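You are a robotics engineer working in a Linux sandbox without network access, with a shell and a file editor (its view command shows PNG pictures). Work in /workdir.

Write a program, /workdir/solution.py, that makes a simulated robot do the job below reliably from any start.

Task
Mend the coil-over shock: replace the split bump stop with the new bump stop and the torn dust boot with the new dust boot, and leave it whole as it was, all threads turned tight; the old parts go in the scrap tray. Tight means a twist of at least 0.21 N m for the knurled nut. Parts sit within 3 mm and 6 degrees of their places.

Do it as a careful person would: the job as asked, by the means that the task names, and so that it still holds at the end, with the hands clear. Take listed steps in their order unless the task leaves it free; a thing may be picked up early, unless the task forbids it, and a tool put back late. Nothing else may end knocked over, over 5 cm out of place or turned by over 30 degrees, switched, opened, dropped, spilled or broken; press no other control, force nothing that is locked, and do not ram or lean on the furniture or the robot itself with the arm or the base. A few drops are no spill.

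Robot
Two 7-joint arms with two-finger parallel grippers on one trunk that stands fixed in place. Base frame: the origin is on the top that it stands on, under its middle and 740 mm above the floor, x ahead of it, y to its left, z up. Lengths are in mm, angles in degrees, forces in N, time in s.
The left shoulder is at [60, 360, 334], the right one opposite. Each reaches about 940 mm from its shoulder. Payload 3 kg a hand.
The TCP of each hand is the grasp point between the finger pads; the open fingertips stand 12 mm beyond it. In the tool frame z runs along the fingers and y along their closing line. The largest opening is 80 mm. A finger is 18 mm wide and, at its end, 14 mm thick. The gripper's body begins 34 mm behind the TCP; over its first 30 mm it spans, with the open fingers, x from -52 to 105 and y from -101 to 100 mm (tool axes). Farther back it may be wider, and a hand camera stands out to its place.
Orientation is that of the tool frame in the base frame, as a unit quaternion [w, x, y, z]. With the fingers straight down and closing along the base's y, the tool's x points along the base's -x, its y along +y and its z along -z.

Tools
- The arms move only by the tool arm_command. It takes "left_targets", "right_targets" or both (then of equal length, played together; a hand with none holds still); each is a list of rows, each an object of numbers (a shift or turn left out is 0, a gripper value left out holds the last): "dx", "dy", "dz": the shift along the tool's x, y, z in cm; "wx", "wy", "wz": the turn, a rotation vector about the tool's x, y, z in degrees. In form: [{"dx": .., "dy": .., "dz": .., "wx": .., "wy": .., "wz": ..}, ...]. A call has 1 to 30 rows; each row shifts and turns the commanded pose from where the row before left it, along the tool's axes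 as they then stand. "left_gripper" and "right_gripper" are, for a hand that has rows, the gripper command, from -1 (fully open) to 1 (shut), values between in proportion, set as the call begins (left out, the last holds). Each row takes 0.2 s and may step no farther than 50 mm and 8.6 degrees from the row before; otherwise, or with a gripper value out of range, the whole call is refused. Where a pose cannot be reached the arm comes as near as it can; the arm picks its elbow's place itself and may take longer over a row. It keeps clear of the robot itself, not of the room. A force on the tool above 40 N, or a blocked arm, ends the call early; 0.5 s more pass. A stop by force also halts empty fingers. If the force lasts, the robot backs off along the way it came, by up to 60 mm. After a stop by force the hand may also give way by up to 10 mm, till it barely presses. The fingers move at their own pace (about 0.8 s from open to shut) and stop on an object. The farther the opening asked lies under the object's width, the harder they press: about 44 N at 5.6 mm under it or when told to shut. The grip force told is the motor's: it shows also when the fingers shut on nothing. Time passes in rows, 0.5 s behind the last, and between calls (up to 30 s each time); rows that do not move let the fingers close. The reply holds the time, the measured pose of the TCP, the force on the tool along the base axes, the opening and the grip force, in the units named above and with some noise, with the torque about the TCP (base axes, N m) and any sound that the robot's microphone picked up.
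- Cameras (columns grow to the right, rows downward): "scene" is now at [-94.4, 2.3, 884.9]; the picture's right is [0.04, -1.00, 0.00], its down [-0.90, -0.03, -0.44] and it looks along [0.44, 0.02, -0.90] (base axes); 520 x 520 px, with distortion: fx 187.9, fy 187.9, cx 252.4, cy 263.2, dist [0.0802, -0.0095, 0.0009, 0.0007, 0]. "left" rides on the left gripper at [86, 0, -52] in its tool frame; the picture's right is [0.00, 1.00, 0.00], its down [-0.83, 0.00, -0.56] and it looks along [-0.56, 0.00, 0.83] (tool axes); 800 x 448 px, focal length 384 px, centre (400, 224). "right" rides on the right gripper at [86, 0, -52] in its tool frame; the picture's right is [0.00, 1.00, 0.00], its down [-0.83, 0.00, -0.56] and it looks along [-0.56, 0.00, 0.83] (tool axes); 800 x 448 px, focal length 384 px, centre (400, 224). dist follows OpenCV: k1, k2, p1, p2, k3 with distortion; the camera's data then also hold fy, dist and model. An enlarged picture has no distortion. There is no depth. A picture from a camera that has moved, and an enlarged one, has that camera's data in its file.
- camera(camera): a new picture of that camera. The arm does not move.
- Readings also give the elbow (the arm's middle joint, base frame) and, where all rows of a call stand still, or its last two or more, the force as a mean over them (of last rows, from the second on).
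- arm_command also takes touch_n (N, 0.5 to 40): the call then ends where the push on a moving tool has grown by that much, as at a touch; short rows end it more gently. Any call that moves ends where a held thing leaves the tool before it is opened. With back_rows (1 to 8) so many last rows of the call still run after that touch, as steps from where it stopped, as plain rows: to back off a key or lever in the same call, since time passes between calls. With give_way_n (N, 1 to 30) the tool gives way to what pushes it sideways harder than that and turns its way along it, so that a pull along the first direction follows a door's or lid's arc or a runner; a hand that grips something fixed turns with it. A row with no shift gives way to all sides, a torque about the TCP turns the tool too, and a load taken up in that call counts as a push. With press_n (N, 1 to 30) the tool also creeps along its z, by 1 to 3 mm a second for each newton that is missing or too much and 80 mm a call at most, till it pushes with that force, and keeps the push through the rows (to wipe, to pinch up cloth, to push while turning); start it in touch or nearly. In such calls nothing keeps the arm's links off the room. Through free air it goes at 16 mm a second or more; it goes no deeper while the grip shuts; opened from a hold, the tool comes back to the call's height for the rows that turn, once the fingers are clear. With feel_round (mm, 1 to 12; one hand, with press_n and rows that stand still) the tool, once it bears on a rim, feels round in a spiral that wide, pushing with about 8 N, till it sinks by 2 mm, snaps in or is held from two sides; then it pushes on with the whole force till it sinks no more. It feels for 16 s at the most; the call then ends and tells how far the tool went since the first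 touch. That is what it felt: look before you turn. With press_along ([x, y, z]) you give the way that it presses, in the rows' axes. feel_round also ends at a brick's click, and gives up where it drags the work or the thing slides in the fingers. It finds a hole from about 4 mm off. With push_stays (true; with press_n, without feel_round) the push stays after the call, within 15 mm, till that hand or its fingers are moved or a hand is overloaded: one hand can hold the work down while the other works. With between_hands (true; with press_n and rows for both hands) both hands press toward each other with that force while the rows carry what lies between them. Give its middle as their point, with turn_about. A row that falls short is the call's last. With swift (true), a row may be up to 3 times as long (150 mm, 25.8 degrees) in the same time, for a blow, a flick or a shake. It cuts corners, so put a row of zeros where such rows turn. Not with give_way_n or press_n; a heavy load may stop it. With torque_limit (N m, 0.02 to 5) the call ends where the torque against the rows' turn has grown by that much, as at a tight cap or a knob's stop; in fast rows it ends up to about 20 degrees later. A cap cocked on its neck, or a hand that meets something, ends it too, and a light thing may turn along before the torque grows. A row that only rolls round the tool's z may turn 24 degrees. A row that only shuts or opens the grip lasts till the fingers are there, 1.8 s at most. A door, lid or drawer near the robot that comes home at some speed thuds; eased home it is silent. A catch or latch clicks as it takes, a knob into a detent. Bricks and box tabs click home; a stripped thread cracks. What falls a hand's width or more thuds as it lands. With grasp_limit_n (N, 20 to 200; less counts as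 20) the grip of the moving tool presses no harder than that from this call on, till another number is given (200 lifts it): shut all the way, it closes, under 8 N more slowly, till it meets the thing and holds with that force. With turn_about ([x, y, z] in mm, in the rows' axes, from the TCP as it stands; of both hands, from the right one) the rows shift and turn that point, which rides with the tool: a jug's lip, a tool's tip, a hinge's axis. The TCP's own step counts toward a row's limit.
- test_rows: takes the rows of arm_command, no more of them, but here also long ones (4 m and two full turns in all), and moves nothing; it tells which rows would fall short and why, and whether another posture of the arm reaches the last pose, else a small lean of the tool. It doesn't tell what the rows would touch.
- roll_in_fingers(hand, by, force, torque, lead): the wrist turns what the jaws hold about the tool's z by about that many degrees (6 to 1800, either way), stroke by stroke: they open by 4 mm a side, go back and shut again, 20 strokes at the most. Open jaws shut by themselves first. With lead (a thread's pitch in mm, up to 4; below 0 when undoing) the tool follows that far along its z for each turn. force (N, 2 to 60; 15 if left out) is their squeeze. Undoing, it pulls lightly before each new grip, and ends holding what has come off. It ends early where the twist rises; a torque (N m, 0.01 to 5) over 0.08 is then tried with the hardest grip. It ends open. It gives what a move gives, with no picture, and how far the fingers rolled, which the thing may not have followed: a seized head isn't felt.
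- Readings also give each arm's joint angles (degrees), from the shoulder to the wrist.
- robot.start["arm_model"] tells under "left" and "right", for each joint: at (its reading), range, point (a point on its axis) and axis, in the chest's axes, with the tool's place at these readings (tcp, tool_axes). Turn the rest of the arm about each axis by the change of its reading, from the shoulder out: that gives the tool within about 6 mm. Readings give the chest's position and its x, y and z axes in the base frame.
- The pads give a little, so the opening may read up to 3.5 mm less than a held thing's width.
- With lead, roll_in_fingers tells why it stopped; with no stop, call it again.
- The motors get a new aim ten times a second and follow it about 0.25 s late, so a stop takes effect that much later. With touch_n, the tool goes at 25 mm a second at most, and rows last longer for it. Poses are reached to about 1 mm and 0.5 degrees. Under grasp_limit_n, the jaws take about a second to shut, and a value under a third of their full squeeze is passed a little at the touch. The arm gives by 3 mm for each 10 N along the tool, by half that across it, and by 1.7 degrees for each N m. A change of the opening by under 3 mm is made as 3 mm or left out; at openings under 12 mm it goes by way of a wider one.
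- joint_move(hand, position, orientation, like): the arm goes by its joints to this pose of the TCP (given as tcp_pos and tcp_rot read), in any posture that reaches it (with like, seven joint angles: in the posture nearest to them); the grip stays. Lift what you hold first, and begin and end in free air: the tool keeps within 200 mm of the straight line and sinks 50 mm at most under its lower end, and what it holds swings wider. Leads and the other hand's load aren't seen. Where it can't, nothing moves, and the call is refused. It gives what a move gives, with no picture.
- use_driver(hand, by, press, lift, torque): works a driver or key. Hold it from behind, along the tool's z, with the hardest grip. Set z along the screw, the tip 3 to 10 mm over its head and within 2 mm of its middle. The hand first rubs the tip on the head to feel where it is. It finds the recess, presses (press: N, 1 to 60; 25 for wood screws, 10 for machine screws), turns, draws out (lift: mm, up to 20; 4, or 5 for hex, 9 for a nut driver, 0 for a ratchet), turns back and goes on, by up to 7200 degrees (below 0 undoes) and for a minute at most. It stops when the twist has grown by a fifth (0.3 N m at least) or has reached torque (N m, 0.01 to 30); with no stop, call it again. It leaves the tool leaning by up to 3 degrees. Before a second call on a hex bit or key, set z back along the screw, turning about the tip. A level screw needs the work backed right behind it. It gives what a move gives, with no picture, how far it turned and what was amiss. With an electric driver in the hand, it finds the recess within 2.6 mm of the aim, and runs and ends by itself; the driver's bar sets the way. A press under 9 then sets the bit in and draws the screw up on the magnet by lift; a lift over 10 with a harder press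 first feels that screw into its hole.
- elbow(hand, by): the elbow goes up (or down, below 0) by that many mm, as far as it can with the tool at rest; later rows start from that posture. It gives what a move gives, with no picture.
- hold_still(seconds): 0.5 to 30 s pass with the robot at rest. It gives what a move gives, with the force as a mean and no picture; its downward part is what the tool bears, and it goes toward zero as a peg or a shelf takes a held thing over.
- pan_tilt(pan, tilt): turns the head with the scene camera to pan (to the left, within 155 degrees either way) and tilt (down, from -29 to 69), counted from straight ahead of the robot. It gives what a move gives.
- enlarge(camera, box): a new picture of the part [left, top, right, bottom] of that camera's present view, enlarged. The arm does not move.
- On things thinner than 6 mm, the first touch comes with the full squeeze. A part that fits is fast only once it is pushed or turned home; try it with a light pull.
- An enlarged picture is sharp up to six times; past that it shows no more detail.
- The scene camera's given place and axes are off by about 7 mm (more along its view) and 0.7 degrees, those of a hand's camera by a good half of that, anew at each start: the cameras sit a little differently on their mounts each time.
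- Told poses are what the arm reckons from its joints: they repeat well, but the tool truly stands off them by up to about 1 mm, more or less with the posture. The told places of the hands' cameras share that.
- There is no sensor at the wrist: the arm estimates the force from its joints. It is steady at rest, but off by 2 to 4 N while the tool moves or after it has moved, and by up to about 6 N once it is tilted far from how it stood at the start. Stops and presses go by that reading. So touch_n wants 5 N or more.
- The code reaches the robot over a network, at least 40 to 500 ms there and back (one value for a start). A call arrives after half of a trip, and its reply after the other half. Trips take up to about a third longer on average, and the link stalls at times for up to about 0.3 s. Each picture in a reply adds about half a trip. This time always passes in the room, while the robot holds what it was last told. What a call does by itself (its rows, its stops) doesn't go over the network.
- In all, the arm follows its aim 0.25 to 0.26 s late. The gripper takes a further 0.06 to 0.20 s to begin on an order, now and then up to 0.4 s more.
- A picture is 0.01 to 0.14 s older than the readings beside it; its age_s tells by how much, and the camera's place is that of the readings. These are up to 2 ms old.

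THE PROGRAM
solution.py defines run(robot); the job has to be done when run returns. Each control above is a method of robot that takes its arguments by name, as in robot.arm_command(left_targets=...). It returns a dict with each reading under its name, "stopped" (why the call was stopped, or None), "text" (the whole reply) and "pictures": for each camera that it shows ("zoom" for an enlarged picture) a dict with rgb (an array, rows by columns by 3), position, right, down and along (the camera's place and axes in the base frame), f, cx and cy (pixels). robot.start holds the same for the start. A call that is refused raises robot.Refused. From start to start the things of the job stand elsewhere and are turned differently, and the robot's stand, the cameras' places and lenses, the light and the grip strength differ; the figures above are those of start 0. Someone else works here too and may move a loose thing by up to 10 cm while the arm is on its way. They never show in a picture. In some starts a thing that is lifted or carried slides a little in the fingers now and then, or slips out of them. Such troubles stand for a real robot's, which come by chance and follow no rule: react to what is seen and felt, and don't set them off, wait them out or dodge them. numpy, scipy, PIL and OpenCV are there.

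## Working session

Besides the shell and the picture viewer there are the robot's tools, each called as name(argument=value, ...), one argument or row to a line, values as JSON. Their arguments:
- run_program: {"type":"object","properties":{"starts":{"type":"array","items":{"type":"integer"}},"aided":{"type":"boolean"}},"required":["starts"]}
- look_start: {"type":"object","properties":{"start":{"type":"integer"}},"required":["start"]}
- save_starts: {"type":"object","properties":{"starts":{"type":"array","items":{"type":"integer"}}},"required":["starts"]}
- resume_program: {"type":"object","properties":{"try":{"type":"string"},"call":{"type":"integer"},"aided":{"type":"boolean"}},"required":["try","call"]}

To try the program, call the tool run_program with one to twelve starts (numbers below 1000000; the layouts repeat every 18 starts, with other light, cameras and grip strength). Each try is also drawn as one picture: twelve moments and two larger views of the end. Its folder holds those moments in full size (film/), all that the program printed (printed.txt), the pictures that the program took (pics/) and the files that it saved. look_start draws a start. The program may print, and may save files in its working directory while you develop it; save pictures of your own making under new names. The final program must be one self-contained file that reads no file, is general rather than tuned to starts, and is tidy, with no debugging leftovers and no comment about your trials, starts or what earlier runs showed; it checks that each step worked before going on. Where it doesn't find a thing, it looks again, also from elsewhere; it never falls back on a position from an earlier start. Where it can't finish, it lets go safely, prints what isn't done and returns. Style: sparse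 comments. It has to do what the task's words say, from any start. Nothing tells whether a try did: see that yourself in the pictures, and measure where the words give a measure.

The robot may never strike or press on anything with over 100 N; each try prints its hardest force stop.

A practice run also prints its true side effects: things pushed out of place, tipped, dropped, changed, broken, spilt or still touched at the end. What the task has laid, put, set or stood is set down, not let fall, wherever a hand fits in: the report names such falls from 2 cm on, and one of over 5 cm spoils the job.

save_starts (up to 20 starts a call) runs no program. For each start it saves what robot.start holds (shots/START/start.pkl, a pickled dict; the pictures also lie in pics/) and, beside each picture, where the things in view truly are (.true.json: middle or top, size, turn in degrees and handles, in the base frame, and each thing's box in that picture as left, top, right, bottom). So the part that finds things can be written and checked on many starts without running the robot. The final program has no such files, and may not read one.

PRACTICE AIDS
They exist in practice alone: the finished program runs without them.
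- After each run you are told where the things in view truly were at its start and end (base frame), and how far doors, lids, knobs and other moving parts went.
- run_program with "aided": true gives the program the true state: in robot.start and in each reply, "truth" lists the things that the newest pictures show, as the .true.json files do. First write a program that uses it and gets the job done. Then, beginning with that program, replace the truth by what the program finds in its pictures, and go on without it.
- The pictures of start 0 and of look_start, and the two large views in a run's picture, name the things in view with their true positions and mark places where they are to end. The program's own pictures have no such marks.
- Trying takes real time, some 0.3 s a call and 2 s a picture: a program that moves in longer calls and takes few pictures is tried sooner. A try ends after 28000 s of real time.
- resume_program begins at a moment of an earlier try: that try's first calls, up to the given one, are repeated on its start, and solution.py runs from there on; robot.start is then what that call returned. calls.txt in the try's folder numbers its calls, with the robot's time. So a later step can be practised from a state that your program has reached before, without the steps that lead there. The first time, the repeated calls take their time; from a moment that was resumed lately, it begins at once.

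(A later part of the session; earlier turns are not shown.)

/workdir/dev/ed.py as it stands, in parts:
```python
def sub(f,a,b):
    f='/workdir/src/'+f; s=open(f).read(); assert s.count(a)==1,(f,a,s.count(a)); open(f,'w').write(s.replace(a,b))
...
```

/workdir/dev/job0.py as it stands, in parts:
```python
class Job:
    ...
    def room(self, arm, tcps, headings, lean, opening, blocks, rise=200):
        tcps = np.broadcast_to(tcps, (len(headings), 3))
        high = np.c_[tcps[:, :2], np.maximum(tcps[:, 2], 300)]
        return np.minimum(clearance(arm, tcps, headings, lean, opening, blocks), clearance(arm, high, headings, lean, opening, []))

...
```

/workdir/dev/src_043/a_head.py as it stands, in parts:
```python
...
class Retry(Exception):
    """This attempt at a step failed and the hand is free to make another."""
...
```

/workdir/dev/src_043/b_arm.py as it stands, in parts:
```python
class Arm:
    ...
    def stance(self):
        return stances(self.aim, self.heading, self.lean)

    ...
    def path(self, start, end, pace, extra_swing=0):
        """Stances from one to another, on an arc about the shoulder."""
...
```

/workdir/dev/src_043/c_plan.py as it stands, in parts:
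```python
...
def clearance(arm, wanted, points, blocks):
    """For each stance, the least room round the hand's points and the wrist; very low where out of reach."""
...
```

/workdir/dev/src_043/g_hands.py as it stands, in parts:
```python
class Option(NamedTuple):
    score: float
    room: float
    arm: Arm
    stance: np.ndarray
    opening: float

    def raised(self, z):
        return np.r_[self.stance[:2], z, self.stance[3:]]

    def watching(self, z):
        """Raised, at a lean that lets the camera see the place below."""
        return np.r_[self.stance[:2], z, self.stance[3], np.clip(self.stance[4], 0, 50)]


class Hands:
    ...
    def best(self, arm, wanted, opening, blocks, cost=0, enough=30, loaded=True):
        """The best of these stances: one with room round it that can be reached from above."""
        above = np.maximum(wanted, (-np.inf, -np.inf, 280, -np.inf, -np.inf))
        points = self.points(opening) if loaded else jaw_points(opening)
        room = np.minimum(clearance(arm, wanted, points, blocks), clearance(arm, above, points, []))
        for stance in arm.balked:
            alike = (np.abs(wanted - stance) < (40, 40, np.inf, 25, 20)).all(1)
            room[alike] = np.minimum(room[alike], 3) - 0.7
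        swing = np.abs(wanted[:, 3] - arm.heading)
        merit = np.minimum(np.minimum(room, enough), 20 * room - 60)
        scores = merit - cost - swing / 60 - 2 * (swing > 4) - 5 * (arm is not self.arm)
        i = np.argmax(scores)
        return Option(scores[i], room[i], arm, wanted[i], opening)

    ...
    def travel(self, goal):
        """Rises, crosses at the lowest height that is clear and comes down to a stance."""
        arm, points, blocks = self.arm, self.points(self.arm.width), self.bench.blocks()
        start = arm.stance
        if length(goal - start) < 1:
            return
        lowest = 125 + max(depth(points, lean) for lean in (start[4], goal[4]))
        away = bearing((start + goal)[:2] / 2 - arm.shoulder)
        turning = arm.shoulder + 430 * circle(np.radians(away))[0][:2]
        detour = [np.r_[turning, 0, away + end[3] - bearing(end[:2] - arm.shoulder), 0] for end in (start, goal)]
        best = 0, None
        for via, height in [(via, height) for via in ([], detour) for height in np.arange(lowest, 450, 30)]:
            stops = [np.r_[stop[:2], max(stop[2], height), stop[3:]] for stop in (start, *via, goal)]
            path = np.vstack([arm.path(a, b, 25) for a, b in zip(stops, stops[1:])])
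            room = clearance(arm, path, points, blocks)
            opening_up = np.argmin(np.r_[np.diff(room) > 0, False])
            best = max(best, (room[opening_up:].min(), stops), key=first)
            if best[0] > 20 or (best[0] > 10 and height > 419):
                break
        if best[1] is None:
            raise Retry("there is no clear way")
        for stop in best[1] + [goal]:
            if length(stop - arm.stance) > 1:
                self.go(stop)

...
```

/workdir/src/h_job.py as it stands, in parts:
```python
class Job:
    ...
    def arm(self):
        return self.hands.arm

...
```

```bash
cd /workdir; cat src/h_job.py
```

```text
class Job:
    def __init__(self, robot):
        self.bench = Bench(robot)
        self.hands = Hands(robot, self.bench)
        self.tight, self.laid, self.attempts = False, set(), 0
        self.steps = [
            ("find the shock and the new parts", self.prepare),
            *self.errands("take off the {}", (NUT, CAP, SPRING), self.set_aside, self.stands_aside),
            *self.errands("put the {} in the scrap tray", OLD_PARTS, self.scrap, self.scrapped),
            *self.errands("fit the {}", (NEW_STOP, NEW_BOOT, SPRING, CAP), self.put_on, self.bench.seated),
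            *self.errands("screw the {} tight", [NUT], self.screw_on, lambda _: self.tight),
            ("look into the scrap tray", self.review_tray),
            *self.errands("check that the {} is in the scrap tray", OLD_PARTS, self.scrap, self.scrapped),
            ("draw the hands back", self.hands.park),
        ]

    @property
    def arm(self):
        return self.hands.arm

    @property
    def tray_arm(self):
        """The arm that is neither cramped nor stretched over the scrap tray."""
        return min(self.hands.arms, key=lambda arm: abs(length(self.bench.tray.foot[:2] - arm.shoulder) - 480))

    def errands(self, title, parts, deliver, done):
        return [(title.format(part.name), partial(self.bring, part, deliver, done)) for part in parts]

    def carry_out(self):
        while self.steps:
            title, step = self.steps[0]
            try:
                step()
                self.steps, self.attempts = self.steps[1:], 0
            except Retry as trouble:
                print(f"Trying again to {title}: {trouble}")
                self.count_attempt()
                self.hands.back_off()

    def count_attempt(self):
        self.attempts += 1
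        if self.attempts > 20:
            raise Halt(f"too many attempts to {self.steps[0][0]}")

    def prepare(self):
        hands, bench = self.hands, self.bench
        for arm in hands.arms:
            hands.use(arm)
        hands.park()
        bench.survey()
        bench.places = {part: Pose.upright(bench.rod(part.seat)) for part in (OLD_STOP, OLD_BOOT, SPRING, CAP, NUT)}
        for arm in reversed(hands.arms):
            self.calibrate(arm)
        hands.park()
        bench.scan([NEW_BOOT, NEW_STOP])
        for part in NEW_BOOT, NEW_STOP:
            self.sweep(part)

    def calibrate(self, arm):
        hands, bench = self.hands, self.bench
        hands.use(arm)
        arm.grip(80)
        for offset in 0, 35:
            views, headings = [], arm.headings(bench.shock.foot)
            for swing, lean, tcp in ((220, 40, (10, 110, 310)), (250, 0, (0, 0, 235)), (140, 0, (0, 0, 235)),
                                     (30, 0, (0, 0, 235)), (100, 40, (-45, -70, 270))):
                wanted = stances(bench.rod(0) + turn(np.outer(headings, UP)) @ tcp, headings, lean)
                cost = np.abs(np.abs(headings - headings[0]) - swing - offset) / 8
                hands.travel(hands.best(arm, wanted, 80, bench.blocks(), cost).stance)
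                views.append(hands.look())
            bench.calibrate(arm, views)
            if arm.shock:
                return
        raise Halt(f"the {arm.side} hand's camera does not make out the shock")

    def bring(self, part, deliver, done):
        """Fetches and delivers a part till it is seen to be where it belongs."""
        try:
            while True:
                if not self.hands.held:
                    if part not in self.bench.places:
                        self.find(part)
                    if done(part):
                        return
                    self.laid.discard(part)
                    if self.arm.strayed:
                        self.hands.park()
                    self.take_off(part) if self.bench.height(part) else self.pick_up(part)
                deliver(part)
                self.count_attempt()
        except Retry:
            self.bench.places.pop(part, None)
            raise

    def review_tray(self):
        bench = self.bench
        self.hands.park()
        bench.see_tray(bench.head_view(bench.tray.foot + rectangle(240, 240, 0)), 110)
        bench.scan([part for part in OLD_PARTS if part in self.laid])

    def let_go(self):
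        for _ in range(3):
            try:
                self.hands.back_off()
                if self.hands.held:
                    self.set_aside(self.hands.held)
                return self.hands.park()
            except Exception as trouble:
                print("While letting go:", trouble)

    # Looking for parts

    def find(self, part):
        hands, bench = self.hands, self.bench
        if length(self.arm.tcp[:2] - bench.shock.foot[:2]) > 40 and bench.see_loose(hands.look(), part):
            return
        if not (self.inspect(part) or bench.see_loose(hands.look(), part)):
            hands.park()
            bench.scan([part])
            self.sweep(part)

    def inspect(self, part):
        """Looks for a part on the shock, from a second side if need be."""
        hands, bench, arm = self.hands, self.bench, self.arm
        wanted = stances(bench.rod(228), arm.headings(bench.shock.foot), 0)
        for cost in 0, 30 * (np.abs(wanted[:, 3] - arm.heading) < 70):
            hands.travel(hands.best(arm, wanted, arm.width, bench.blocks(), cost, 15).stance)
            if bench.see_on_rod(hands.look(), part):
                return True
        bench.places.pop(part, None)
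        return False

    def sweep(self, part):
        """Searches the bench with the hand cameras, unless the part has been found."""
        hands, bench = self.hands, self.bench
        for x, y in (110, 0), (0, -330), (0, 330), (-90, 0), (160, -330), (160, 330), (-110, -480), (-110, 480):
            if part in bench.places:
                return
            tcp = bench.rod(330) + (x, y, 0)
            options = [hands.best(arm, stances(tcp, arm.headings(tcp), 25), 80, bench.blocks()) for arm in hands.arms]
            option = max(options, key=first)
            if option.room > 15:
                hands.use(option.arm)
                self.arm.grip(80)
                hands.travel(option.stance)
                bench.see_loose(hands.look(), part)
        if part not in bench.places:
            raise Halt(f"could not find the {part.name}")

    # Fetching

    def take_off(self, part):
        hands, bench = self.hands, self.bench
        arm = self.tray_arm if part in OLD_PARTS else self.arm
        hands.use(arm)
        arm.grip(part.opening)
        if not self.inspect(part):
            raise Retry("it is not on the shock")
        if part is NUT:
            self.unscrew()
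        else:
            foot = bench.rod(part.seat if bench.seated(part) else bench.height(part))
            bench.places[part] = Pose(foot, bench.places[part].frame)
            wanted = stances(foot + UP * part.grip, arm.headings(foot, 5), part.lean)
            option = hands.best(arm, wanted, part.opening, bench.blocks(shock=False))
            hands.travel(option.raised(ROD_TIP + 35))
            self.close_on(part, option)
        if part is SPRING:
            self.shake_off_boot()
        hands.lift(ROD_TIP + 15 + part.grip)
        hands.check_hold()

    def shake_off_boot(self):
        """The boot clings to the spring: wiggles the spring on its way up till the boot is seen to stay behind."""
        hands, bench, start = self.hands, self.bench, self.arm.aim
        boot = OLD_BOOT if bench.height(OLD_BOOT) else NEW_BOOT
        hands.lift(start[2] + 7)
        for wiggle in 2, 2.5, 3:
            for x, y in (1, 0), (-1, 0), (0, 1), (0, -1), (0, 0):
                self.arm.move(start + (wiggle * x, wiggle * y, 7))
            hands.lift(start[2] + 95)
            hands.check_hold()
            if bench.see_on_rod(hands.look(), boot) and bench.height(boot) < boot.seat + 50 or wiggle == 3:
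                return
            hands.lower(start + 7 * UP, 3)

    def close_on(self, part, option):
        self.hands.go(option.raised(part.top(self.bench.places[part]) + 20))
        if not self.hands.lower(option.stance, 2.5):
            self.arm.balked.append(option.stance)
            raise Retry("the fingers met something")
        self.hands.grasp(part)

    def pick_up(self, part):
        """Comes down on a loose part in two steps, with a look after each."""
        hands, bench = self.hands, self.bench
        looks, seen_close = 0, None
        for _ in range(10):
            option = self.choose_grip(part, bench.places[part])
            if option.room < 0:
                raise Halt(f"cannot get at the {part.name}")
            change = np.abs(option.stance - self.arm.stance)
            if option.arm is not self.arm or length(change[:2]) > 6 or change[3] > 12 or (looks > 1 and change[4] > 12):
                looks = 0
            hands.use(option.arm)
            if abs(self.arm.width - option.opening) > 3:
                self.arm.grip(option.opening)
            if looks == 0:
                hands.travel(option.watching(215))
            elif looks == 1:
                hands.travel(np.r_[self.arm.stance[:4], option.stance[4]])
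                hands.go(option.raised(part.top(bench.places[part]) + 40))
            else:
                self.close_on(part, option)
                hands.lift(self.arm.aim[2] + 25)
                return hands.check_hold()
            view, looks = hands.look(), looks + 1
            if bench.in_view(view, part) and not bench.see_loose(view, part):
                bench.false_leads.append(part.middle(bench.places[part]))
                raise Retry("it is not where it was")
            if looks > 1:
                seen_close = bench.places[part]
            elif seen_close and length(part.middle(seen_close) - part.middle(bench.places[part])) < 5:
                bench.places[part] = seen_close  # which end is up shows better from close by
            bench.refresh(view, part)
        raise Retry("it does not stay in one place")

    def choose_grip(self, part, pose):
        """The grip that takes a loose part onto the shock if there is room for it, else one to stand it elsewhere."""
        hands, blocks, options = self.hands, self.bench.blocks(part), []
        for arm in hands.arms if pose.tilt < 10 else ():
            headings = arm.headings(pose.foot, 5)
            back = wrap(headings - hands.turned.get(part, 0) - arm.headings(self.bench.shock.foot).mean())
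            cost = 8 * (np.abs(back) > 110) * (part in (CAP, SPRING))
            wanted = stances(pose.point(part.grip), headings, part.lean)
            options.append(hands.best(arm, wanted, part.opening, blocks, cost))
        if not options or max(options, key=first).room < 9:
            options += [option for arm in hands.arms for option in self.other_grips(arm, part, pose, blocks)]
        favoured = [self.tray_arm] if part in OLD_PARTS else hands.arms
        return max(options, key=lambda option: option.score - 12 * (option.arm not in favoured))

    def other_grips(self, arm, part, pose, blocks):
        """Grips across a part's axis, also with the fingertips, rated by how near to upright they can turn it."""
        headings = arm.headings(pose.foot, 5)
        across = np.abs(attitude(headings, 0)[:, :, 1] @ pose.axis)
        headings, leans = headings[across < 0.2][::2 - (across.max() > 0.4)], np.arange(-40, 66, 7)
        heights = [part.waist] if part.height < 40 else [part.waist, part.height / 2, part.height - part.waist]
        tcps = np.array([pose.point(height) for height in heights])
        wanted = stances(tcps[:, None, None], headings[:, None], leans).reshape(-1, 5)
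        floor = self.bench.floor(part.middle(pose))
        lowest = np.array([max(floor + 2 + depth(jaw_points(0), lean), 4 + depth(PALM, lean)) for lean in wanted[:, 4]])
        rise = np.maximum(lowest - wanted[:, 2], 0)
        wanted[:, 2] += rise
        tools = attitude(wanted[:, 3], wanted[:, 4])
        axis, skin = pose.axis @ tools, (part.skin(pose) - wanted[:, None, :3]) @ tools
        still_tilted = np.maximum(np.abs(part.upright_lean(axis) - 15) - 40, 0)
        usable = ((skin[..., 2].min(1) > -33) | (np.abs(skin[..., 0]).min(1) > 20)) & (rise < 13)
        detour = (still_tilted / 4 + 15 * (still_tilted > part.tipping - 8)) * (part not in OLD_PARTS)
        cost = 8 + detour + rise / 2 + 30 * np.abs(axis[:, 1])
        short = np.c_[tools[:, :2, 2], np.zeros((len(tools), 3))]
        for opening, back in (part.opening, 0), (part.tight_opening, 0), (part.tight_opening, 9):
            extra = (part.opening - opening) / 2 + 2 * back
            yield self.hands.best(arm, (wanted - back * short)[usable], opening, blocks, cost[usable] + extra, 20)

    # Setting down

    def stands_aside(self, part):
        pose = self.bench.places[part]
        return not self.bench.height(part) and pose.tilt < 12

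    def scrapped(self, part):
        """A part that has fallen into the tray is laid down again, unless the fingers cannot get at it."""
        pose = self.bench.places[part]
        return self.bench.in_tray(part.middle(pose)) and (part in self.laid or self.choose_grip(part, pose).room < 2)

    def set_aside(self, part):
        self.set_down(part, lambda: self.choose_spot(part))

    def scrap(self, part):
        self.set_down(part, lambda: self.choose_tray_spot(part), tray=True)

    def landing(self, part, spot, leans, blocks, enough, cost=0):
        """The best stance for setting the held part down on a spot, as near to upright as may be."""
        hands, upright = self.hands, self.hands.upright_lean()
        headings, wanted, costs = self.arm.headings(spot), [], []
        for lean in leans:
            height, tilt, tools = hands.landing_height(lean), abs(lean - upright), attitude(headings, lean)
            wanted.append(stances(spot + UP * height - tools @ part.middle(hands.hold) * (1, 1, 0), headings, lean))
            # A part that is laid flat can be stood up next if its top points to the arm's outer side.
            awkward = np.abs(wrap(bearing(tools @ hands.hold.axis) - headings[8])) * (part not in OLD_PARTS)
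            unsteady = np.where(tilt < part.tipping, tilt, 88 + 2 * abs(tilt - 90) + awkward / 2)
            costs.append(cost + unsteady / 4 + (height - depth(part.skin(hands.hold), lean)) / 2)
        return hands.best(self.arm, np.vstack(wanted), part.tight_opening, blocks, np.concatenate(costs), enough)

    def free_spots(self, part):
        """Spots near the shock, best first, clear of all things and of the way to the parts still needed."""
        bench = self.bench
        spots = lattice(15, 220, 400, 0) + at(bench.shock.foot, 0)
        reach = length(spots[:, :2] - self.arm.shoulder)
        spots = spots[(spots[:, 0] > 140) & (reach > 300) & (reach < 700) & ~bench.in_tray(spots)]
        free = np.min([block.distance(spots) for block in bench.blocks() + ROBOT_BLOCKS], 0) - part.radius
        for other, pose in bench.places.items():
            if other not in OLD_PARTS and not bench.height(other):
                stance = self.choose_grip(other, pose).stance
                points = stance[:3] + np.vstack([*finger_points(66), PALM]) @ attitude(*stance[3:]).T
                low = points[points[:, 2] < part.height + 20]
                free = np.minimum(free, length(spots[:, None, :2] - low[:, :2]).min(1, initial=999) - part.radius + 50)
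        scores = np.minimum(free, 80) - length(spots - bench.shock.foot) / 12 - 100 * ~bench.bare(spots)
        return spots[np.argsort(-scores)[:180:6]]

    def choose_spot(self, part):
        """A landing with room to take the part up again: upright if this grip allows, else flat on its side."""
        hands, blocks, spots = self.hands, self.bench.blocks(), self.free_spots(part)
        upright, skin = hands.upright_lean(), part.skin(hands.hold)
        standing = [lean for lean in np.unique(np.clip(upright, (-50, -35, -22), (70, 58, 48)))
                    if abs(lean - upright) < part.tipping and hands.landing_height(lean) - depth(skin, lean) < 14]
        lying = np.unique(np.clip(upright - 90 * np.sign(upright), (-35, -18), (57, 45)))
        options = []
        for leans, handicap in (standing, 0), (lying, 1):
            for spot in spots if len(leans) else ():
                option, headings = self.landing(part, spot, leans, blocks, 30), self.arm.headings(spot)
                again = stances(spot + UP * part.grip, headings, part.lean)
                if leans is lying:
                    top = bearing(attitude(*option.stance[3:]) @ hands.hold.axis)
                    again = stances(spot + UP * 30, headings[np.argsort(np.abs(wrap(headings - top)))[:1]], 55)
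                room = hands.best(self.arm, again, part.opening, blocks, loaded=False).room
                options.append((min(option.room, max(room, 1)) / (1 + 4 * handicap), option))
                if min(option.room, room) > 25:
                    break
            if options and max(options, key=first)[0] > 6:
                break
        return max(options, key=first)[1]

    def choose_tray_spot(self, part):
        """The boot goes into the corner that leaves this arm most room for the bump stop."""
        tray, blocks, options = self.bench.tray, self.bench.blocks(), []
        leans = np.clip(self.hands.upright_lean(), -30, 50) * np.array([1, 0.7, 0.4, 0])
        aside = circle(np.radians(self.arm.headings(tray.foot)[6]))[0]
        for offset in lattice(1 if part is OLD_BOOT else 0.5, 1, 1, 0) * (70 - part.radius, 60 - part.radius, 0):
            gain = (length(offset) / 10 + aside @ tray.frame @ offset / 4) * (part is OLD_BOOT)
            options.append(self.landing(part, tray.outward(offset + 4 * UP), leans, blocks, 12, -gain))
        return max(options, key=first)

    def set_down(self, part, choose, tray=False):
        hands, bench, arm = self.hands, self.bench, self.arm
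        option = choose()
        for _ in range(4):
            if option.room < 0:
                raise Halt(f"there is no room to set the {part.name} down")
            hands.travel(option.watching(option.stance[2] + 110))
            hands.check_hold()
            view = hands.look()
            bench.refresh(view)
            if tray and not bench.see_tray(view):
                self.review_tray()
            elif (hands.best(arm, option.stance[None], option.opening, bench.blocks()).room > 0.6 * min(option.room, 25)
                  and bench.in_tray(option.stance[:3]) == tray):
                break
            option = choose()
        else:
            raise Retry("the place for it keeps changing")
        floor, lean = bench.floor(option.stance[:3]), option.stance[4]
        hands.travel(option.raised(arm.aim[2]))
        hands.go(option.raised(floor + hands.landing_height(lean) + 22))
        hands.check_hold()
        height = hands.landing_height(lean)
        press = min(6, height - depth(finger_points(80), lean) - 2, height - depth(PALM, lean) - 6)
        if not hands.lower(option.raised(floor + height - press), press + (17 if tray else 9)):
            arm.balked.append(option.stance)
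            raise Retry("something is in the way")
        if abs(lean - hands.upright_lean()) > part.tipping and not tray:
            arm.balked.append(option.stance)  # the same grip again would lead nowhere
        hands.release(option.opening)
        self.laid.add(part)
        hands.go(option.raised(floor + part.size + 50))
        hands.travel(option.watching(arm.aim[2]))
        if not bench.see_loose(hands.look(), part):
            raise Retry("it is not where it was set down")

    # Fitting

    def over_rod(self, height, heading):
        """The stance that holds the part in line with the rod, its foot at this height."""
        part, hold = self.hands.held, self.hands.hold
        tcp = self.bench.rod(height + part.height / 2) - attitude(heading, part.lean) @ part.middle(hold)
        return np.r_[tcp, heading, part.lean]

    def line_up(self, part, heading):
        """Brings the part just over the rod's tip; stands it aside for a new grip if it is not held well."""
        hands = self.hands
        for move, gap in (hands.travel, 25), (hands.go, 7), (hands.go, 5):
            if not hands.holds_well():
                self.set_aside(part)
                return False
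            move(self.over_rod(ROD_TIP + gap, heading))
            if gap > 5:
                hands.check_hold()
        return True

    def put_on(self, part):
        hands, bench, arm = self.hands, self.bench, self.arm
        headings, as_it_was = arm.headings(bench.shock.foot, 5), -hands.turned[part]
        headings += (as_it_was - headings[0] + 2.5) % 5 - 2.5
        cost = 15 * (np.abs(wrap(headings - as_it_was)) > 1) * (part in (CAP, SPRING))
        wanted = stances(bench.rod(part.seat + part.grip), headings, part.lean)
        heading = hands.best(arm, wanted, part.opening, bench.blocks(shock=False), cost).stance[3]
        if not self.line_up(part, heading):
            return
        goal = self.over_rod(part.seat, heading)[:3]
        for _ in range(6):
            if "left the tool" in arm.move(goal - 5 * UP, pace=2, touch_n=7):
                hands.check_hold()
            elif arm.tcp[2] - goal[2] > 3.5 and part is not NEW_BOOT:
                arm.feel_in(10)
                goal = at(arm.tcp, goal[2])
            if arm.tcp[2] - goal[2] < 3.5:
                hands.release(part.opening)
                hands.lift(ROD_TIP + 35)
                return self.inspect(part)
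        raise Retry("it does not go down to its seat")

    # The nut

    def swing(self):
        """The lowest and the highest heading that the hand can take on the nut."""
        headings = self.arm.headings(self.bench.shock.foot)
        wanted = stances(self.bench.rod(NUT.seat + NUT.grip), headings, 0)
        usable = headings[clearance(self.arm, wanted, self.hands.points(50), self.bench.blocks(shock=False)) > 10]
        return usable.min(), usable.max()

    def round_nut(self, heading):
        """Opens, turns to a heading and sets the fingers round the nut again; returns the nut's height."""
        hands, bench, arm = self.hands, self.bench, self.arm
        arm.grip(NUT.opening)
        hands.go(bench.rod(218))
        arm.roll(heading - arm.heading)
        if not bench.see_on_rod(hands.look(), NUT):
            raise Retry("it is not on the rod")
        if not hands.lower(bench.rod(max(bench.height(NUT), NUT.seat - 0.7) + NUT.grip), 2.5):
            raise Retry("the fingers met something")
        return bench.height(NUT)

    def unscrew(self):
        hands, bench, arm = self.hands, self.bench, self.arm
        low, high = self.swing()
        for _ in range(16):
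            height = self.round_nut(low)
            arm.grip(0, grasp_limit_n=200 if height < NUT.seat + 1.5 else NUT.force)
            arm.roll(high - low, PITCH)
            if height > NUT.seat + 5 and arm.tug(3):
                bench.places[NUT] = Pose.upright(arm.tcp - UP * NUT.grip)
                return hands.take(NUT)
        raise Halt("the nut does not come off")

    def screw_on(self, _):
        """Starts the nut on its thread; if it will not catch in this grip, stands it aside for another."""
        hands, arm = self.hands, self.arm
        low, high = self.swing()
        for attempt in range(3):
            if not self.line_up(NUT, high):
                return
            hands.lower(self.over_rod(ROD_TIP - 7, high), 9)
            if attempt:
                arm.feel_in(8)
            arm.roll(low - high, pace=20, press_n=4)
            if not arm.tug(6):
                hands.release(42)
                return self.tighten(low, high)
            hands.lift(ROD_TIP + 25 + NUT.grip)
            hands.check_hold()
        self.set_aside(NUT)

    def tighten(self, low, high):
        """Runs the nut down till it sinks no more, then turns on with the hardest grip till the fingers slip."""
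        arm, height, firm_strokes = self.arm, np.inf, 0
        for _ in range(26):
            before, height = height, self.round_nut(high)
            if height > NUT.seat + 1.5 or height < before - 0.5:
                arm.grip(0, grasp_limit_n=20)
                arm.roll(low - high, PITCH, pace=20, torque_limit=0.3)
                continue
            arm.grip(0, grasp_limit_n=200)
            twists = []
            for _ in range(24):
                arm.roll(-3)
                twists.append(arm.twist)
            peak = np.sort(twists)[-3:].mean()
            firm_strokes += peak > 0.3
            if firm_strokes >= 3 or (peak > 0.35 and np.mean(twists) > 0.14):
                arm.grip(NUT.opening)
                self.hands.lift(ROD_TIP + 40)
                self.tight = self.inspect(NUT) and self.bench.seated(NUT)
                return
            height = np.inf
        raise Halt("the nut does not come tight")


def run(robot):
    job = Job(robot)
    try:
        job.carry_out()
        print("Done: the shock has its new bump stop and dust boot, and the old ones are in the scrap tray.")
    except Exception as trouble:
        print(f"Stopped: {trouble}. Not done:", "; ".join(step[0] for step in job.steps))
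        job.let_go()
```

```bash
cd /workdir; cat src/a_head.py src/b_arm.py src/c_plan.py; cat /tmp/rep5.py
```

```text
"""Renews the bump stop and the dust boot of a coil-over shock.

Lengths are in mm and angles in degrees. A hand's stance is five numbers: its TCP, its heading
(the way from the fingers to the wrist, seen from above) and its lean (0 is fingers straight down).
"""
from copy import copy
from dataclasses import dataclass, replace
from functools import partial
from typing import NamedTuple

import cv2
import numpy as np
from scipy.spatial.transform import Rotation

UP = np.array([0.0, 0.0, 1.0])


class Halt(Exception):
    """The job cannot go on."""


class Retry(Exception):
    """This attempt at a step failed and the hand is free to make another."""


def turn(vector):
    return Rotation.from_rotvec(np.radians(vector)).as_matrix()


def attitude(heading, lean):
    heading, lean = np.broadcast_arrays(heading, lean)
    yaw = turn(np.multiply.outer(heading, UP))
    pitch = turn(np.multiply.outer(lean, [0.0, 1.0, 0.0]))
    return yaw @ pitch @ np.diag([-1.0, 1.0, -1.0])


def at(xy, z):
    return np.array([xy[0], xy[1], z], float)


def stances(tcps, headings, leans):
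    return np.stack(np.broadcast_arrays(*np.moveaxis(tcps, -1, 0), headings, leans), -1).astype(float)


def first(items):
    return items[0]


def length(vector):
    return np.linalg.norm(vector, axis=-1)


def bearing(vector):
    vector = np.asarray(vector)
    return np.degrees(np.arctan2(vector[..., 1], vector[..., 0]))


def wrap(angle):
    return (angle + 180) % 360 - 180


def circle(angles):
    """Outward and forward unit vectors on a level circle."""
    c, s = np.cos(angles), np.sin(angles)
    return np.stack([c, s, 0 * c], -1), np.stack([-s, c, 0 * c], -1)


def ring(radius, z, count):
    return radius * circle(np.linspace(0, 2 * np.pi, count, endpoint=False))[0] + z * UP


def rectangle(x, y, z):
    return np.array([[x, y, z], [-x, y, z], [-x, -y, z], [x, -y, z]], float)


def lattice(step, *reaches):
    """Shifts up to these reaches along each axis."""
    lines = [step * np.arange(-int(reach / step), int(reach / step) + 1) for reach in reaches]
    return np.stack(np.meshgrid(*lines), -1).reshape(-1, len(reaches))


def solve(misses, values, doubt, weights, spread):
    """Robust least squares that holds each value near zero as far as its doubt asks."""
    slopes = np.stack([misses(values + 0.01 * unit) - misses(values) for unit in np.eye(len(values))], 1) / 0.01
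    for _ in range(5):
        now = misses(values)
        weighted = slopes.T * weights / (1 + (now / spread) ** 2) ** 2 / 4
        stiffness = weighted @ slopes + np.diag(doubt ** -2)
        values = values - np.linalg.solve(stiffness, weighted @ now + values / doubt ** 2)
    return values


class Arm:
    """One arm: its kinematics, its commanded pose and its moves."""
    TCP_IN_CAMERA = np.array([0, 42.2, 91.6])

    def __init__(self, robot, side):
        self.robot, self.side = robot, side
        self.sign = 1 if side == "left" else -1
        model, chest = robot.start["arm_model"][side], np.array(robot.start["chest position"])
        self.zero, self.limits = np.array(model["at"]), np.array(model["range"])
        self.pivots, self.axes = np.array(model["point"]) + chest, np.array(model["axis"])
        self.zero_tcp, self.zero_tool = np.array(model["tcp"]) + chest, np.array(model["tool_axes"]).T
        self.shoulder = self.pivots[0, :2]
        self.lens, self.offset, self.shock = np.zeros(6), np.zeros(3), None
        self.in_the_way, self.balked = [], []
        self.note(robot.start)
        self.aim, self.aim_tool = self.tcp, self.tool
        self.heading, self.lean = float(bearing(-self.tool[:, 0])), 0.0

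    @property
    def stance(self):
        return stances(self.aim, self.heading, self.lean)

    @property
    def planned_joints(self):
        return self.inverse(self.stance[None])[0][0]

    @property
    def strayed(self):
        """The arm places its elbow itself, and may drift from the posture that the plans assume."""
        return np.abs(self.joints - self.planned_joints).max() > 45

    def note(self, reply):
        w, x, y, z = reply[self.side + "_tcp_rot"]
        self.tool = Rotation.from_quat([x, y, z, w]).as_matrix()
        self.tcp = reply[self.side + "_tcp_pos"] + self.offset
        self.load, self.twist = -reply[self.side + "_contact_force"][2], reply[self.side + "_moment"][2]
        self.width = reply[self.side + "_width"]
        self.joints = np.array(reply[self.side + "_joint angles"], float)
        return reply["stopped"] or ""

    def follow(self, camera):
        """The told places of the TCP and of the hand's camera disagree a little; the camera's is the one to go by."""
        change = camera.outward(self.TCP_IN_CAMERA) - self.tcp
        self.tcp, self.offset, self.aim = self.tcp + change, self.offset + change / 2, self.aim + change / 2

    def forward(self, joints):
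        rot, shift = np.tile(np.eye(3), (len(joints), 1, 1)), np.zeros((len(joints), 3))
        pivots, axes = [], []
        for i, (pivot, axis) in enumerate(zip(self.pivots, self.axes)):
            pivots.append(rot @ pivot + shift)
            axes.append(rot @ axis)
            rot = rot @ turn(np.outer(joints[:, i] - self.zero[i], axis))
            shift = pivots[-1] - rot @ pivot
        return rot @ self.zero_tcp + shift, rot @ self.zero_tool, np.stack(pivots, 1), np.stack(axes, 1)

    def inverse(self, wanted):
        """Elbow-up joint angles for many stances, and how far each stays from the joint limits."""
        tcps, headings, leans = wanted[:, :3], wanted[:, 3], wanted[:, 4]
        azimuth = bearing(tcps[:, :2] - self.shoulder)
        joints = np.tile([0.0, 20, 0, 115, 0, 80, 0], (len(tcps), 1))
        joints[:, 0], joints[:, 6] = -self.sign * azimuth, self.sign * (headings - azimuth)
        tools, (low, high) = attitude(headings, leans), self.limits.T
        for step in range(22):
            tcp, tool, pivots, axes = self.forward(joints)
            spin = Rotation.from_matrix(tools @ tool.transpose(0, 2, 1)).as_rotvec()
            error = np.hstack([(tcps - tcp) / 300, spin])
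            jac = np.concatenate([np.cross(axes, tcp[:, None] - pivots) / 300, axes], 2).transpose(0, 2, 1)
            ease = -0.3 * ((2 * joints - low - high) / (high - low)) ** 7
            ease[:, 2] -= 0.3 * np.radians(joints[:, 2])
            ease *= step < 17
            rest = error[..., None] - jac @ ease[..., None]
            solved = np.linalg.solve(jac @ jac.transpose(0, 2, 1) + 1e-3 * np.eye(6), rest)
            change = np.degrees((jac.transpose(0, 2, 1) @ solved)[..., 0] + ease)
            change /= np.maximum(1, np.abs(change).max(1, keepdims=True) / 25)
            joints = np.clip(joints + change, low, high)
        spare = np.minimum(joints - low, high - joints).min(1)
        return joints, np.where(length(error) < 0.005, spare, -1)

    def headings(self, xy, step=10):
        """The headings that the wrist can take over a place."""
        return bearing(xy[:2] - self.shoulder) + self.sign * np.arange(-190, 101, step)

    def path(self, start, end, pace, extra_swing=0):
        """Stances from one to another, on an arc about the shoulder."""
        ends = np.array([start, end])
        offsets = ends[:, :2] - self.shoulder
        ends[:, 0], ends[:, 1] = length(offsets), np.radians(bearing(offsets))
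        change = ends[1] - ends[0]
        way = length(change[:3] * [1, ends[:, 0].max(), 1])
        count = int(max(way / pace, (length(change[3:]) + extra_swing) / 8)) + 1
        steps = np.r_[0.5 + np.arange(count), count] if count > 3 else 1 + np.arange(count)
        path = ends[0] + np.outer(steps / count, change)
        path[:, :2] = self.shoulder + path[:, :1] * np.c_[np.cos(path[:, 1]), np.sin(path[:, 1])]
        return path

    def command(self, rows, opening=None, **options):
        if opening is not None:
            options[self.side + "_gripper"] = float(np.clip(1 - opening / 40, -1, 1))
        rows = [{key: float(value) for key, value in row.items()} for row in rows]
        return self.note(self.robot.arm_command(**{self.side + "_targets": rows}, **options))

    def move(self, goal, pace=45, **options):
        """Goes to a stance or to a bare TCP; returns why the arm stopped short, or an empty string."""
        end = np.r_[goal, self.stance[len(goal):]]
        askew = Rotation.from_matrix(self.aim_tool @ attitude(self.heading, self.lean).T).as_rotvec(degrees=True)
        path = self.path(self.stance, end, pace, length(askew))
        tools = turn(np.linspace(askew, 0, len(path) + 1)[1:]) @ attitude(path[:, 3], path[:, 4])
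        rows, tcp, tool = [], self.aim, self.aim_tool
        for next_tcp, next_tool in zip(path[:, :3], tools):
            spin = Rotation.from_matrix(tool.T @ next_tool).as_rotvec(degrees=True)
            rows.append(dict(zip(("dx", "dy", "dz", "wx", "wy", "wz"), np.r_[tool.T @ (next_tcp - tcp) / 10, spin])))
            tcp, tool = next_tcp, next_tool
        for start in range(0, len(rows), 30):
            stopped = self.command(rows[start:start + 30], **options)
            if stopped:
                break
        if stopped:
            nearest = np.argmin(length(path[:, :3] - self.tcp) + 100 * length(tools - self.tool).sum(1))
            self.heading, self.lean = path[nearest, 3:]
            if "row's line" in stopped and length(end[:2] - self.aim[:2]) < 2:
                self.aim, self.aim_tool = at(end, self.tcp[2]), tool
            else:
                self.adopt(1)
        else:
            self.aim, self.aim_tool, self.heading, self.lean = tcp, tool, *end[3:]
            if length(self.tcp - tcp) > 1.5:
                self.note(self.robot.hold_still(seconds=0.5))
            self.adopt(0.35 if length(self.tcp - tcp) < 1.5 else 1)
        return stopped

    def adopt(self, share):
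        """Rows count from the commanded pose, which the arm does not tell: keep it near the measured one."""
        spin = Rotation.from_matrix(self.tool @ self.aim_tool.T).as_rotvec(degrees=True)
        self.aim = self.aim + share * (self.tcp - self.aim)
        self.aim_tool = turn(share * spin) @ self.aim_tool

    def straighten(self):
        """Takes the planned posture, with the tool ending where it is."""
        x, y, z, w = Rotation.from_matrix(self.tool).as_quat().tolist()
        try:
            self.note(self.robot.joint_move(hand=self.side, position=(self.tcp - self.offset).tolist(),
                                            orientation=[w, x, y, z], like=self.planned_joints.tolist()))
        except self.robot.Refused:
            return
        self.adopt(1)

    def roll(self, angle, lead=0.0, pace=24, **options):
        """Turns the upright hand about the vertical, rising by lead a turn; a positive angle undoes a thread."""
        count = int(abs(angle) / pace) + 1
        stopped = self.command([{"wz": -angle / count, "dz": -lead * angle / count / 3600}] * count, **options)
        if stopped:
            angle = np.sign(angle) * ((np.sign(angle) * (bearing(-self.tool[:, 0]) - self.heading) + 20) % 360 - 20)
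        self.heading += angle
        self.aim, self.aim_tool = self.aim + UP * lead * angle / 360, turn(UP * angle) @ self.aim_tool
        if stopped or "press_n" in options:
            self.adopt(1)
        return stopped

    def tug(self, way):
        """Pulls upward by so much; tells whether the hand rose freely, and goes back if it did not."""
        height, load = self.tcp[2], self.load
        self.command([{"dz": -way / 20}] * 2)
        if self.tcp[2] - height > 1.7 and self.load - load < 8:
            self.adopt(1)
            return True
        self.command([{"dz": way / 10}])
        return False

    def feel_in(self, force):
        """Presses down and feels round till what is held sinks."""
        self.command([{"dx": 0}] * 5, press_n=force, feel_round=2, press_along=(-self.tool[2]).tolist())
        self.adopt(1)

    def grip(self, opening, **options):
        self.command([{"dx": 0}], opening, **options)

    def pinch(self, opening):
        """Closes on something soft, again if need be, till the jaws come to rest close to this opening."""
        for _ in range(6):
            self.grip(opening + 10)
            self.grip(opening + 0.5, grasp_limit_n=20)
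            widths = []
            for _ in range(4):
                self.note(self.robot.hold_still(seconds=0.5))
                widths.append(self.width)
            if np.abs(np.array(widths[1:]) - opening).max() < 0.9:
                return


@dataclass
class Block:
    """An upright obstacle: a box with rounded edges whose near face may slope back."""
    centre: np.ndarray
    top: float
    half: tuple = (0, 0)
    radius: float = 0
    yaw: float = 0
    slope: float = 0

    def distance(self, points):
        local = (points - at(self.centre, 0)) @ turn(UP * self.yaw)
        x, y, z = np.moveaxis(local, -1, 0)
        front = (self.slope * z - x - self.half[0]) / np.hypot(1, self.slope)
        along, across = np.maximum(front, x - self.half[0]), np.abs(y) - self.half[1]
        side = np.hypot(np.maximum(along, 0), np.maximum(across, 0)) + np.minimum(np.maximum(along, across), 0)
        side, above = side - self.radius, z - self.top
        return np.hypot(np.maximum(side, 0), np.maximum(above, 0)) + np.minimum(np.maximum(side, above), 0)


ROBOT_BLOCKS = [
    Block(np.array([0, 0]), 75, radius=52),
    Block(np.array([10, 0]), 112, half=(66, 30)),
    Block(np.array([-50, 0]), 900, half=(75, 35)),
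    Block(np.array([25, 360]), 420, half=(30, 10), radius=90),
    Block(np.array([25, -360]), 420, half=(30, 10), radius=90),
]


def box_points(*spans):
    """Points on the faces of a box."""
    lines = [np.linspace(a, b, int(abs(b - a) / 17) + 2) for a, b in spans]
    points = np.stack(np.meshgrid(*lines), -1).reshape(-1, 3)
    return points[np.any([np.isin(points[:, i], span) for i, span in enumerate(spans)], 0)]


def finger_points(opening):
    """Points on the two fingers, in the tool frame."""
    section = (0, 11), (7, 11), (14, 11), (0, -8), (18, -8), (28, -22), (36, -36)
    return np.array([[[x, side * (opening / 2 + y), z] for x in (-9, 0, 9) for y, z in section] for side in (-1, 1)])


def jaw_points(opening):
    """The fingers and the gap that their tips close over."""
    return np.vstack([*finger_points(opening), lattice(1, 1, 6, 0) * (9, opening / 13, 0) + (0, 0, 11)])


PALM = np.vstack([
    box_points((-18, 18), (-101, 101), (-37, -38)), box_points((-29, 29), (-101, 101), (-75, -105)),
    box_points((-52, -28), (-15, 15), (-48, -84)), box_points((76, 113), (-22, 22), (-53, -87)),
    np.linspace((28, 0, -90), (85, 0, -70), 5), ring(50, -105, 12), ring(72, -120, 12), ring(72, -160, 12),
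])


def link_points(pivots):
    """Centres of balls of 65 mm radius that cover an arm from its elbow to its wrist."""
    elbow, wrist, flange = pivots[:, 3], pivots[:, 5], pivots[:, 6]
    return np.stack([elbow + s * (wrist - elbow) for s in np.linspace(0, 1, 6)] + [(wrist + flange) / 2], 1)


def depth(points, lean):
    """How far below the TCP these points of the tool frame reach at a lean."""
    return -(points @ attitude(0, lean)[2]).min()


def clearance(arm, wanted, points, blocks):
    """For each stance, the least room round the hand's points and the wrist; very low where out of reach."""
    joints, spare = arm.inverse(wanted)
    tcps = wanted[:, :3]
    points = tcps[:, None] + np.vstack([points, PALM]) @ attitude(wanted[:, 3], wanted[:, 4]).transpose(0, 2, 1)
    _, _, pivots, axes = arm.forward(joints)
    links = link_points(pivots)
    forearm = np.hstack([links[:, 3:], links[:, 4:6] - 60 * arm.sign * axes[:, 5:6]])  # it bulges to one side
    room = np.minimum(4 * points[:, -len(PALM):, 2].min(1), links[..., 2].min(1) - 65)
    for block in blocks + ROBOT_BLOCKS:
        near = block.distance(tcps) < 260
        if near.any():
            room[near] = np.minimum(room[near], block.distance(points[near]).min(1))
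        room = np.minimum(room, block.distance(forearm).min(1) - 65)
    for ball in arm.in_the_way:
        room = np.minimum(room, np.minimum(length(points - ball).min(1), length(links - ball).min(1) - 95) - 110)
    return np.where(spare > 6, np.minimum(room, 2 * spare), -100)


exec(open('/tmp/rep.py').read().split('for dx,dl')[0])
R=attitude(-6.4,-12); h.hold=Pose.upright((457,63,0)).moved(-R.T@np.array([458.3,63.1,14.8]),R.T).moved((3,0,-2))
b.leaflet=Pose.upright((596,-138,0),0.8)
def reset(): arm.aim=at(tcp,229); arm.heading,arm.lean=-6.4,-12.0; arm.aim_tool=R
def go(goal): arm.aim=goal[:3]; arm.heading,arm.lean=goal[3:]
h.go=go; reset(); n=bad=0
spots=lattice(15,220,400,0)+at(b.shock.foot,0); reach=length(spots[:,:2]-arm.shoulder)
spots=spots[(spots[:,0]>140)&(reach>300)&(reach<700)&~b.in_tray(spots)]
spots=spots[np.min([k.distance(spots) for k in b.blocks()+ROBOT_BLOCKS],0)>60]
leans=[[-12.0],[57,45]][int(sys.argv[1])]; t0=time.time()
for spot in np.random.default_rng(0).permutation(spots):
    if time.time()-t0>300: break
    reset(); o_=job.landing(h.held,spot,leans,b.blocks(),30)
    if o_.room<5: continue
    g=o_.watching(o_.stance[2]+110); n+=1
    try: h.travel(g)
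    except Retry as t:
        bad+=1
        if bad<6:
            W=np.array([np.r_[g[:2],z,g[3:]] for z in (125,180,240,300,400)])
            print(o_.stance,round(o_.room,1),'rel',round(g[3]-bearing(g[:2]-arm.shoulder)),'goal room',clearance(arm,W,h.points(27),b.blocks()).round(),arm.inverse(W)[0][2].round(),flush=True)
print(n,bad)
```

```bash
cd /workdir; python3 - <<'P'
import sys; sys.path.insert(0,'dev')
from ed import *
f='src/g_hands.py'
sub(f,'''class Option(NamedTuple):
''','''def watchful(stance):
    """At a lean that lets the camera see the place below."""
    return np.concatenate([stance[..., :4], np.clip(stance[..., 4:], 0, 50)], -1)


class Option(NamedTuple):
''')
sub(f,'''        """Raised, at a lean that lets the camera see the place below."""
        return np.r_[self.stance[:2], z, self.stance[3], np.clip(self.stance[4], 0, 50)]
''','''        return watchful(self.raised(z))
''')
sub(f,'''        room = np.minimum(clearance(arm, wanted, points, blocks), clearance(arm, above, points, []))
''','''        room = np.minimum(clearance(arm, wanted, points, blocks), clearance(arm, above, points, []))
        other_lean = (watchful(above) != above).any(1) & (room > 0)
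        if other_lean.any():
            room[other_lean] = np.minimum(room[other_lean], clearance(arm, watchful(above[other_lean]), points, []))
''')
sub(f,'''        if best[1] is None:
            raise Retry("there is no clear way")
''','''        if best[1] is None:
            arm.balked += [np.r_[goal[:4], lean] for lean in range(-45, 80, 38)]
            raise Retry("there is no clear way")
''')
P
sh dev/mk.sh final; cat /tmp/rep.py | head -40; (timeout 500 python3 /tmp/rep5.py 0 > /tmp/o0.txt 2>&1 &) ; timeout 500 python3 /tmp/rep5.py 1 > /tmp/o1.txt 2>&1; sleep 15; cat /tmp/o0.txt /tmp/o1.txt
```

```text
1700 solution.py
import sys; sys.path.insert(0,'/workdir/dev')
from pl import *
import json
job,e=job_at('042_start112',226); b,h=job.bench,job.hands; arm=h.arm
for p,xy in (NUT,(209,-15)),(CAP,(389,-226)),(SPRING,(359,-120)): b.places[p]=Pose.upright(at(xy,0))
pic=load('/workdir/runs/043_start130/pics/267_left.png'); v=View(pic,np.zeros(6))
tcp=v.told.outward(Arm.TCP_IN_CAMERA); print('tcp',tcp, 'hold',h.held.middle(h.hold),h.upright_lean())
# parked right arm
o=h.arms[1]; spot=o.shoulder+(490,-170); J=o.inverse(np.r_[spot,480,bearing(spot-o.shoulder)+45,0][None])[0]; t,_,piv,_=o.forward(J)
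arm.in_the_way=np.vstack([link_points(piv)[0],(t+piv[:,6])/2,(piv[:,0]+piv[:,3])/2,piv[:,0]+(0,65,10)])
arm.width=27
for dx,dl in [(0,0),(0,-1),(0,1),(2,0)]:
  for z in tcp[2],230:
    arm.aim=at(tcp,z); arm.heading,arm.lean=-6.4,-5.0; arm.aim_tool=attitude(-6.4,-5)
    h.hold=h.hold.moved(0,turn([0,dl,0]))
    o_=job.choose_spot(h.held); moves=[]
    def go(goal): moves.append(goal); arm.aim=goal[:3]; arm.heading,arm.lean=goal[3:]
    h.go=go
    try: h.travel(o_.watching(o_.stance[2]+110)); r='ok'
    except Retry as t: r=str(t)
    print(z,o_.stance,round(o_.room,1),r,len(moves))
    h.hold=h.hold.moved(0,turn([0,-dl,0]))
tcp [458.1   63.42  39.78] hold [ 4.62 -0.64 -3.63] -5.1437900694267285
[ 234.98 -301.63   14.63 -154.82  -12.  ] 5.2 rel -80 goal room [-33. -37. -30. -19. -19.] [ 75.  29.   0.  92.  -0.  59. -80.]
[ 174.61 -150.73   14.63 -166.86  -12.  ] 10.8 rel -89 goal room [ -5.  -6.  -8.  -9. -10.] [ 77.   3.   0. 130.  -0.  47. -89.]
[ 174.46 -120.     14.63 -176.07  -12.  ] 17.0 rel -99 goal room [ -6.  -8. -10. -11. -12.] [ 76.  -2.   0. 136.   0.  46. -99.]
[ 159.58 -150.6    14.63 -168.47  -12.  ] 6.1 rel -89 goal room [-16. -18. -19. -20. -21.] [ 79.   2.   0. 131.  -0.  47. -89.]
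[ 174.43  -89.26   14.63 -185.18  -12.  ] 15.7 rel -109 goal room [ -8. -10. -11. -11. -10.] [  75.   -7.    0.  141.    0.   45. -109.]
82 14
tcp [458.1   63.42  39.78] hold [ 4.62 -0.64 -3.63] -5.1437900694267285
38 0Traceback (most recent call last):
  File "<stdin>", line 4, in <module>
  File "/workdir/dev/ed.py", line 2, in sub
    f='/workdir/src/'+f; s=open(f).read(); assert s.count(a)==1,(f,a,s.count(a)); open(f,'w').write(s.replace(a,b))
                           ~~~~^^^
FileNotFoundError: [Errno 2] No such file or directory: '/workdir/src/src/g_hands.py'
```

```bash
cd /workdir; python3 - <<'P'
import sys; sys.path.insert(0,'dev')
from ed import *
f='g_hands.py'
sub(f,'''class Option(NamedTuple):
''','''def watchful(stance):
    """At a lean that lets the camera see the place below."""
    return np.concatenate([stance[..., :4], np.clip(stance[..., 4:], 0, 50)], -1)


class Option(NamedTuple):
''')
sub(f,'''        """Raised, at a lean that lets the camera see the place below."""
        return np.r_[self.stance[:2], z, self.stance[3], np.clip(self.stance[4], 0, 50)]
''','''        return watchful(self.raised(z))
''')
sub(f,'''        room = np.minimum(clearance(arm, wanted, points, blocks), clearance(arm, above, points, []))
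''','''        room = np.minimum(clearance(arm, wanted, points, blocks), clearance(arm, above, points, []))
        other_lean = (watchful(above) != above).any(1) & (room > 0)
        if other_lean.any():
            room[other_lean] = np.minimum(room[other_lean], clearance(arm, watchful(above[other_lean]), points, []))
''')
sub(f,'''        if best[1] is None:
            raise Retry("there is no clear way")
''','''        if best[1] is None:
            arm.balked += [np.r_[goal[:4], lean] for lean in range(-45, 80, 38)]
            raise Retry("there is no clear way")
''')
P
sh dev/mk.sh final; head -20 dev/pl.py; (timeout 500 python3 /tmp/rep5.py 0 > /tmp/o0.txt 2>&1 &) ; timeout 500 python3 /tmp/rep5.py 1 > /tmp/o1.txt 2>&1; sleep 25; cat /tmp/o0.txt /tmp/o1.txt
```

```text
1708 solution.py
from vl import *
for _f in sorted(_g.glob('/workdir/src/[g-z]*.py')) if False else sorted(__import__('glob').glob('/workdir/src/[g-z]*.py')): exec(compile(open(_f).read(),_f,'exec'))
class Stub:
    def __init__(s,n): s.start=pickle.load(open(f'/workdir/shots/{n%18}/start.pkl','rb'))
def job_at(run,call):
    E=entries(run); e=[x for x in E if x['call']==call][0]; n=int(run.split('start')[1])
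    job=Job(Stub(n)); b=bench_at(e); b.overview=view_at(E[0]|{'head_shift':e['head_shift']}); job.bench=job.hands.bench=b
    h=job.hands; side=e['side'] if e['side']!='scene' else 'left'; h.arm=h.arms[side=='right']
    if e['held']: h.held=PARTS[e['held'][0]]; h.hold=Pose(np.array(e['held'][1]),np.array(e['held'][2]))
    return job,e
tcp [458.1   63.42  39.78] hold [ 4.62 -0.64 -3.63] -5.1437900694267285
63 0
tcp [458.1   63.42  39.78] hold [ 4.62 -0.64 -3.63] -5.1437900694267285
37 0
```

```bash
cd /workdir; awk 'length>120' solution.py | wc -l; grep -nE "open\(|truth|pickle|imwrite|import os|trace|DEBUG|start [0-9]" solution.py; grep -n "print(" solution.py; grep -n "#" solution.py; python3 dev/undef.py 2>&1 | tail -3; rm -rf dev/src_045; cp -r src dev/src_045; cp solution.py dev/final_045.py; ls runs | sed 's/.*start//' | sort -n | uniq | tr '\n' ' '
```

```text
0
1239:                print(f"Trying again to {title}: {trouble}")
1312:                print("While letting go:", trouble)
1705:        print("Done: the shock has its new bump stop and dust boot, and the old ones are in the scrap tray.")
1707:        print(f"Stopped: {trouble}. Not done:", "; ".join(step[0] for step in job.steps))
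354:    forearm = np.hstack([links[:, 3:], links[:, 4:6] - 60 * arm.sign * axes[:, 5:6]])  # it bulges to one side
566:# Tints are bounds on red/green, green/blue and brightness, against the grey of the bench.
596:COLUMN = (33, 64), (17, 112), (6, ROD_TIP)  # radius and top of the spring seat, the damper and the rod
1314:    # Looking for parts
1353:    # Fetching
1427:                bench.places[part] = seen_close  # which end is up shows better from close by
1468:    # Setting down
1492:            # A part that is laid flat can be stood up next if its top points to the arm's outer side.
1575:            arm.balked.append(option.stance)  # the same grip again would lead nowhere
1583:    # Fitting
1625:    # The nut
unused .0 genexpr
never used run
['run']
0 1 2 3 4 5 6 7 8 9 10 11 12 13 14 16 17 18 19 20 21 22 23 24 25 26 27 28 29 30 33 34 36 37 38 40 42 43 45 47 49 50 51 53 54 56 57 58 59 62 63 64 66 67 69 70 100 101 102 103 104 105 106 107 108 109 110 111 112 113 114 115 116 117 118 119 120 121 122 123 124 125 126 127 128 129 130 131 132 133 134 135 136 137 138 139 140 141 142 143 144 145 146 148 166 
```

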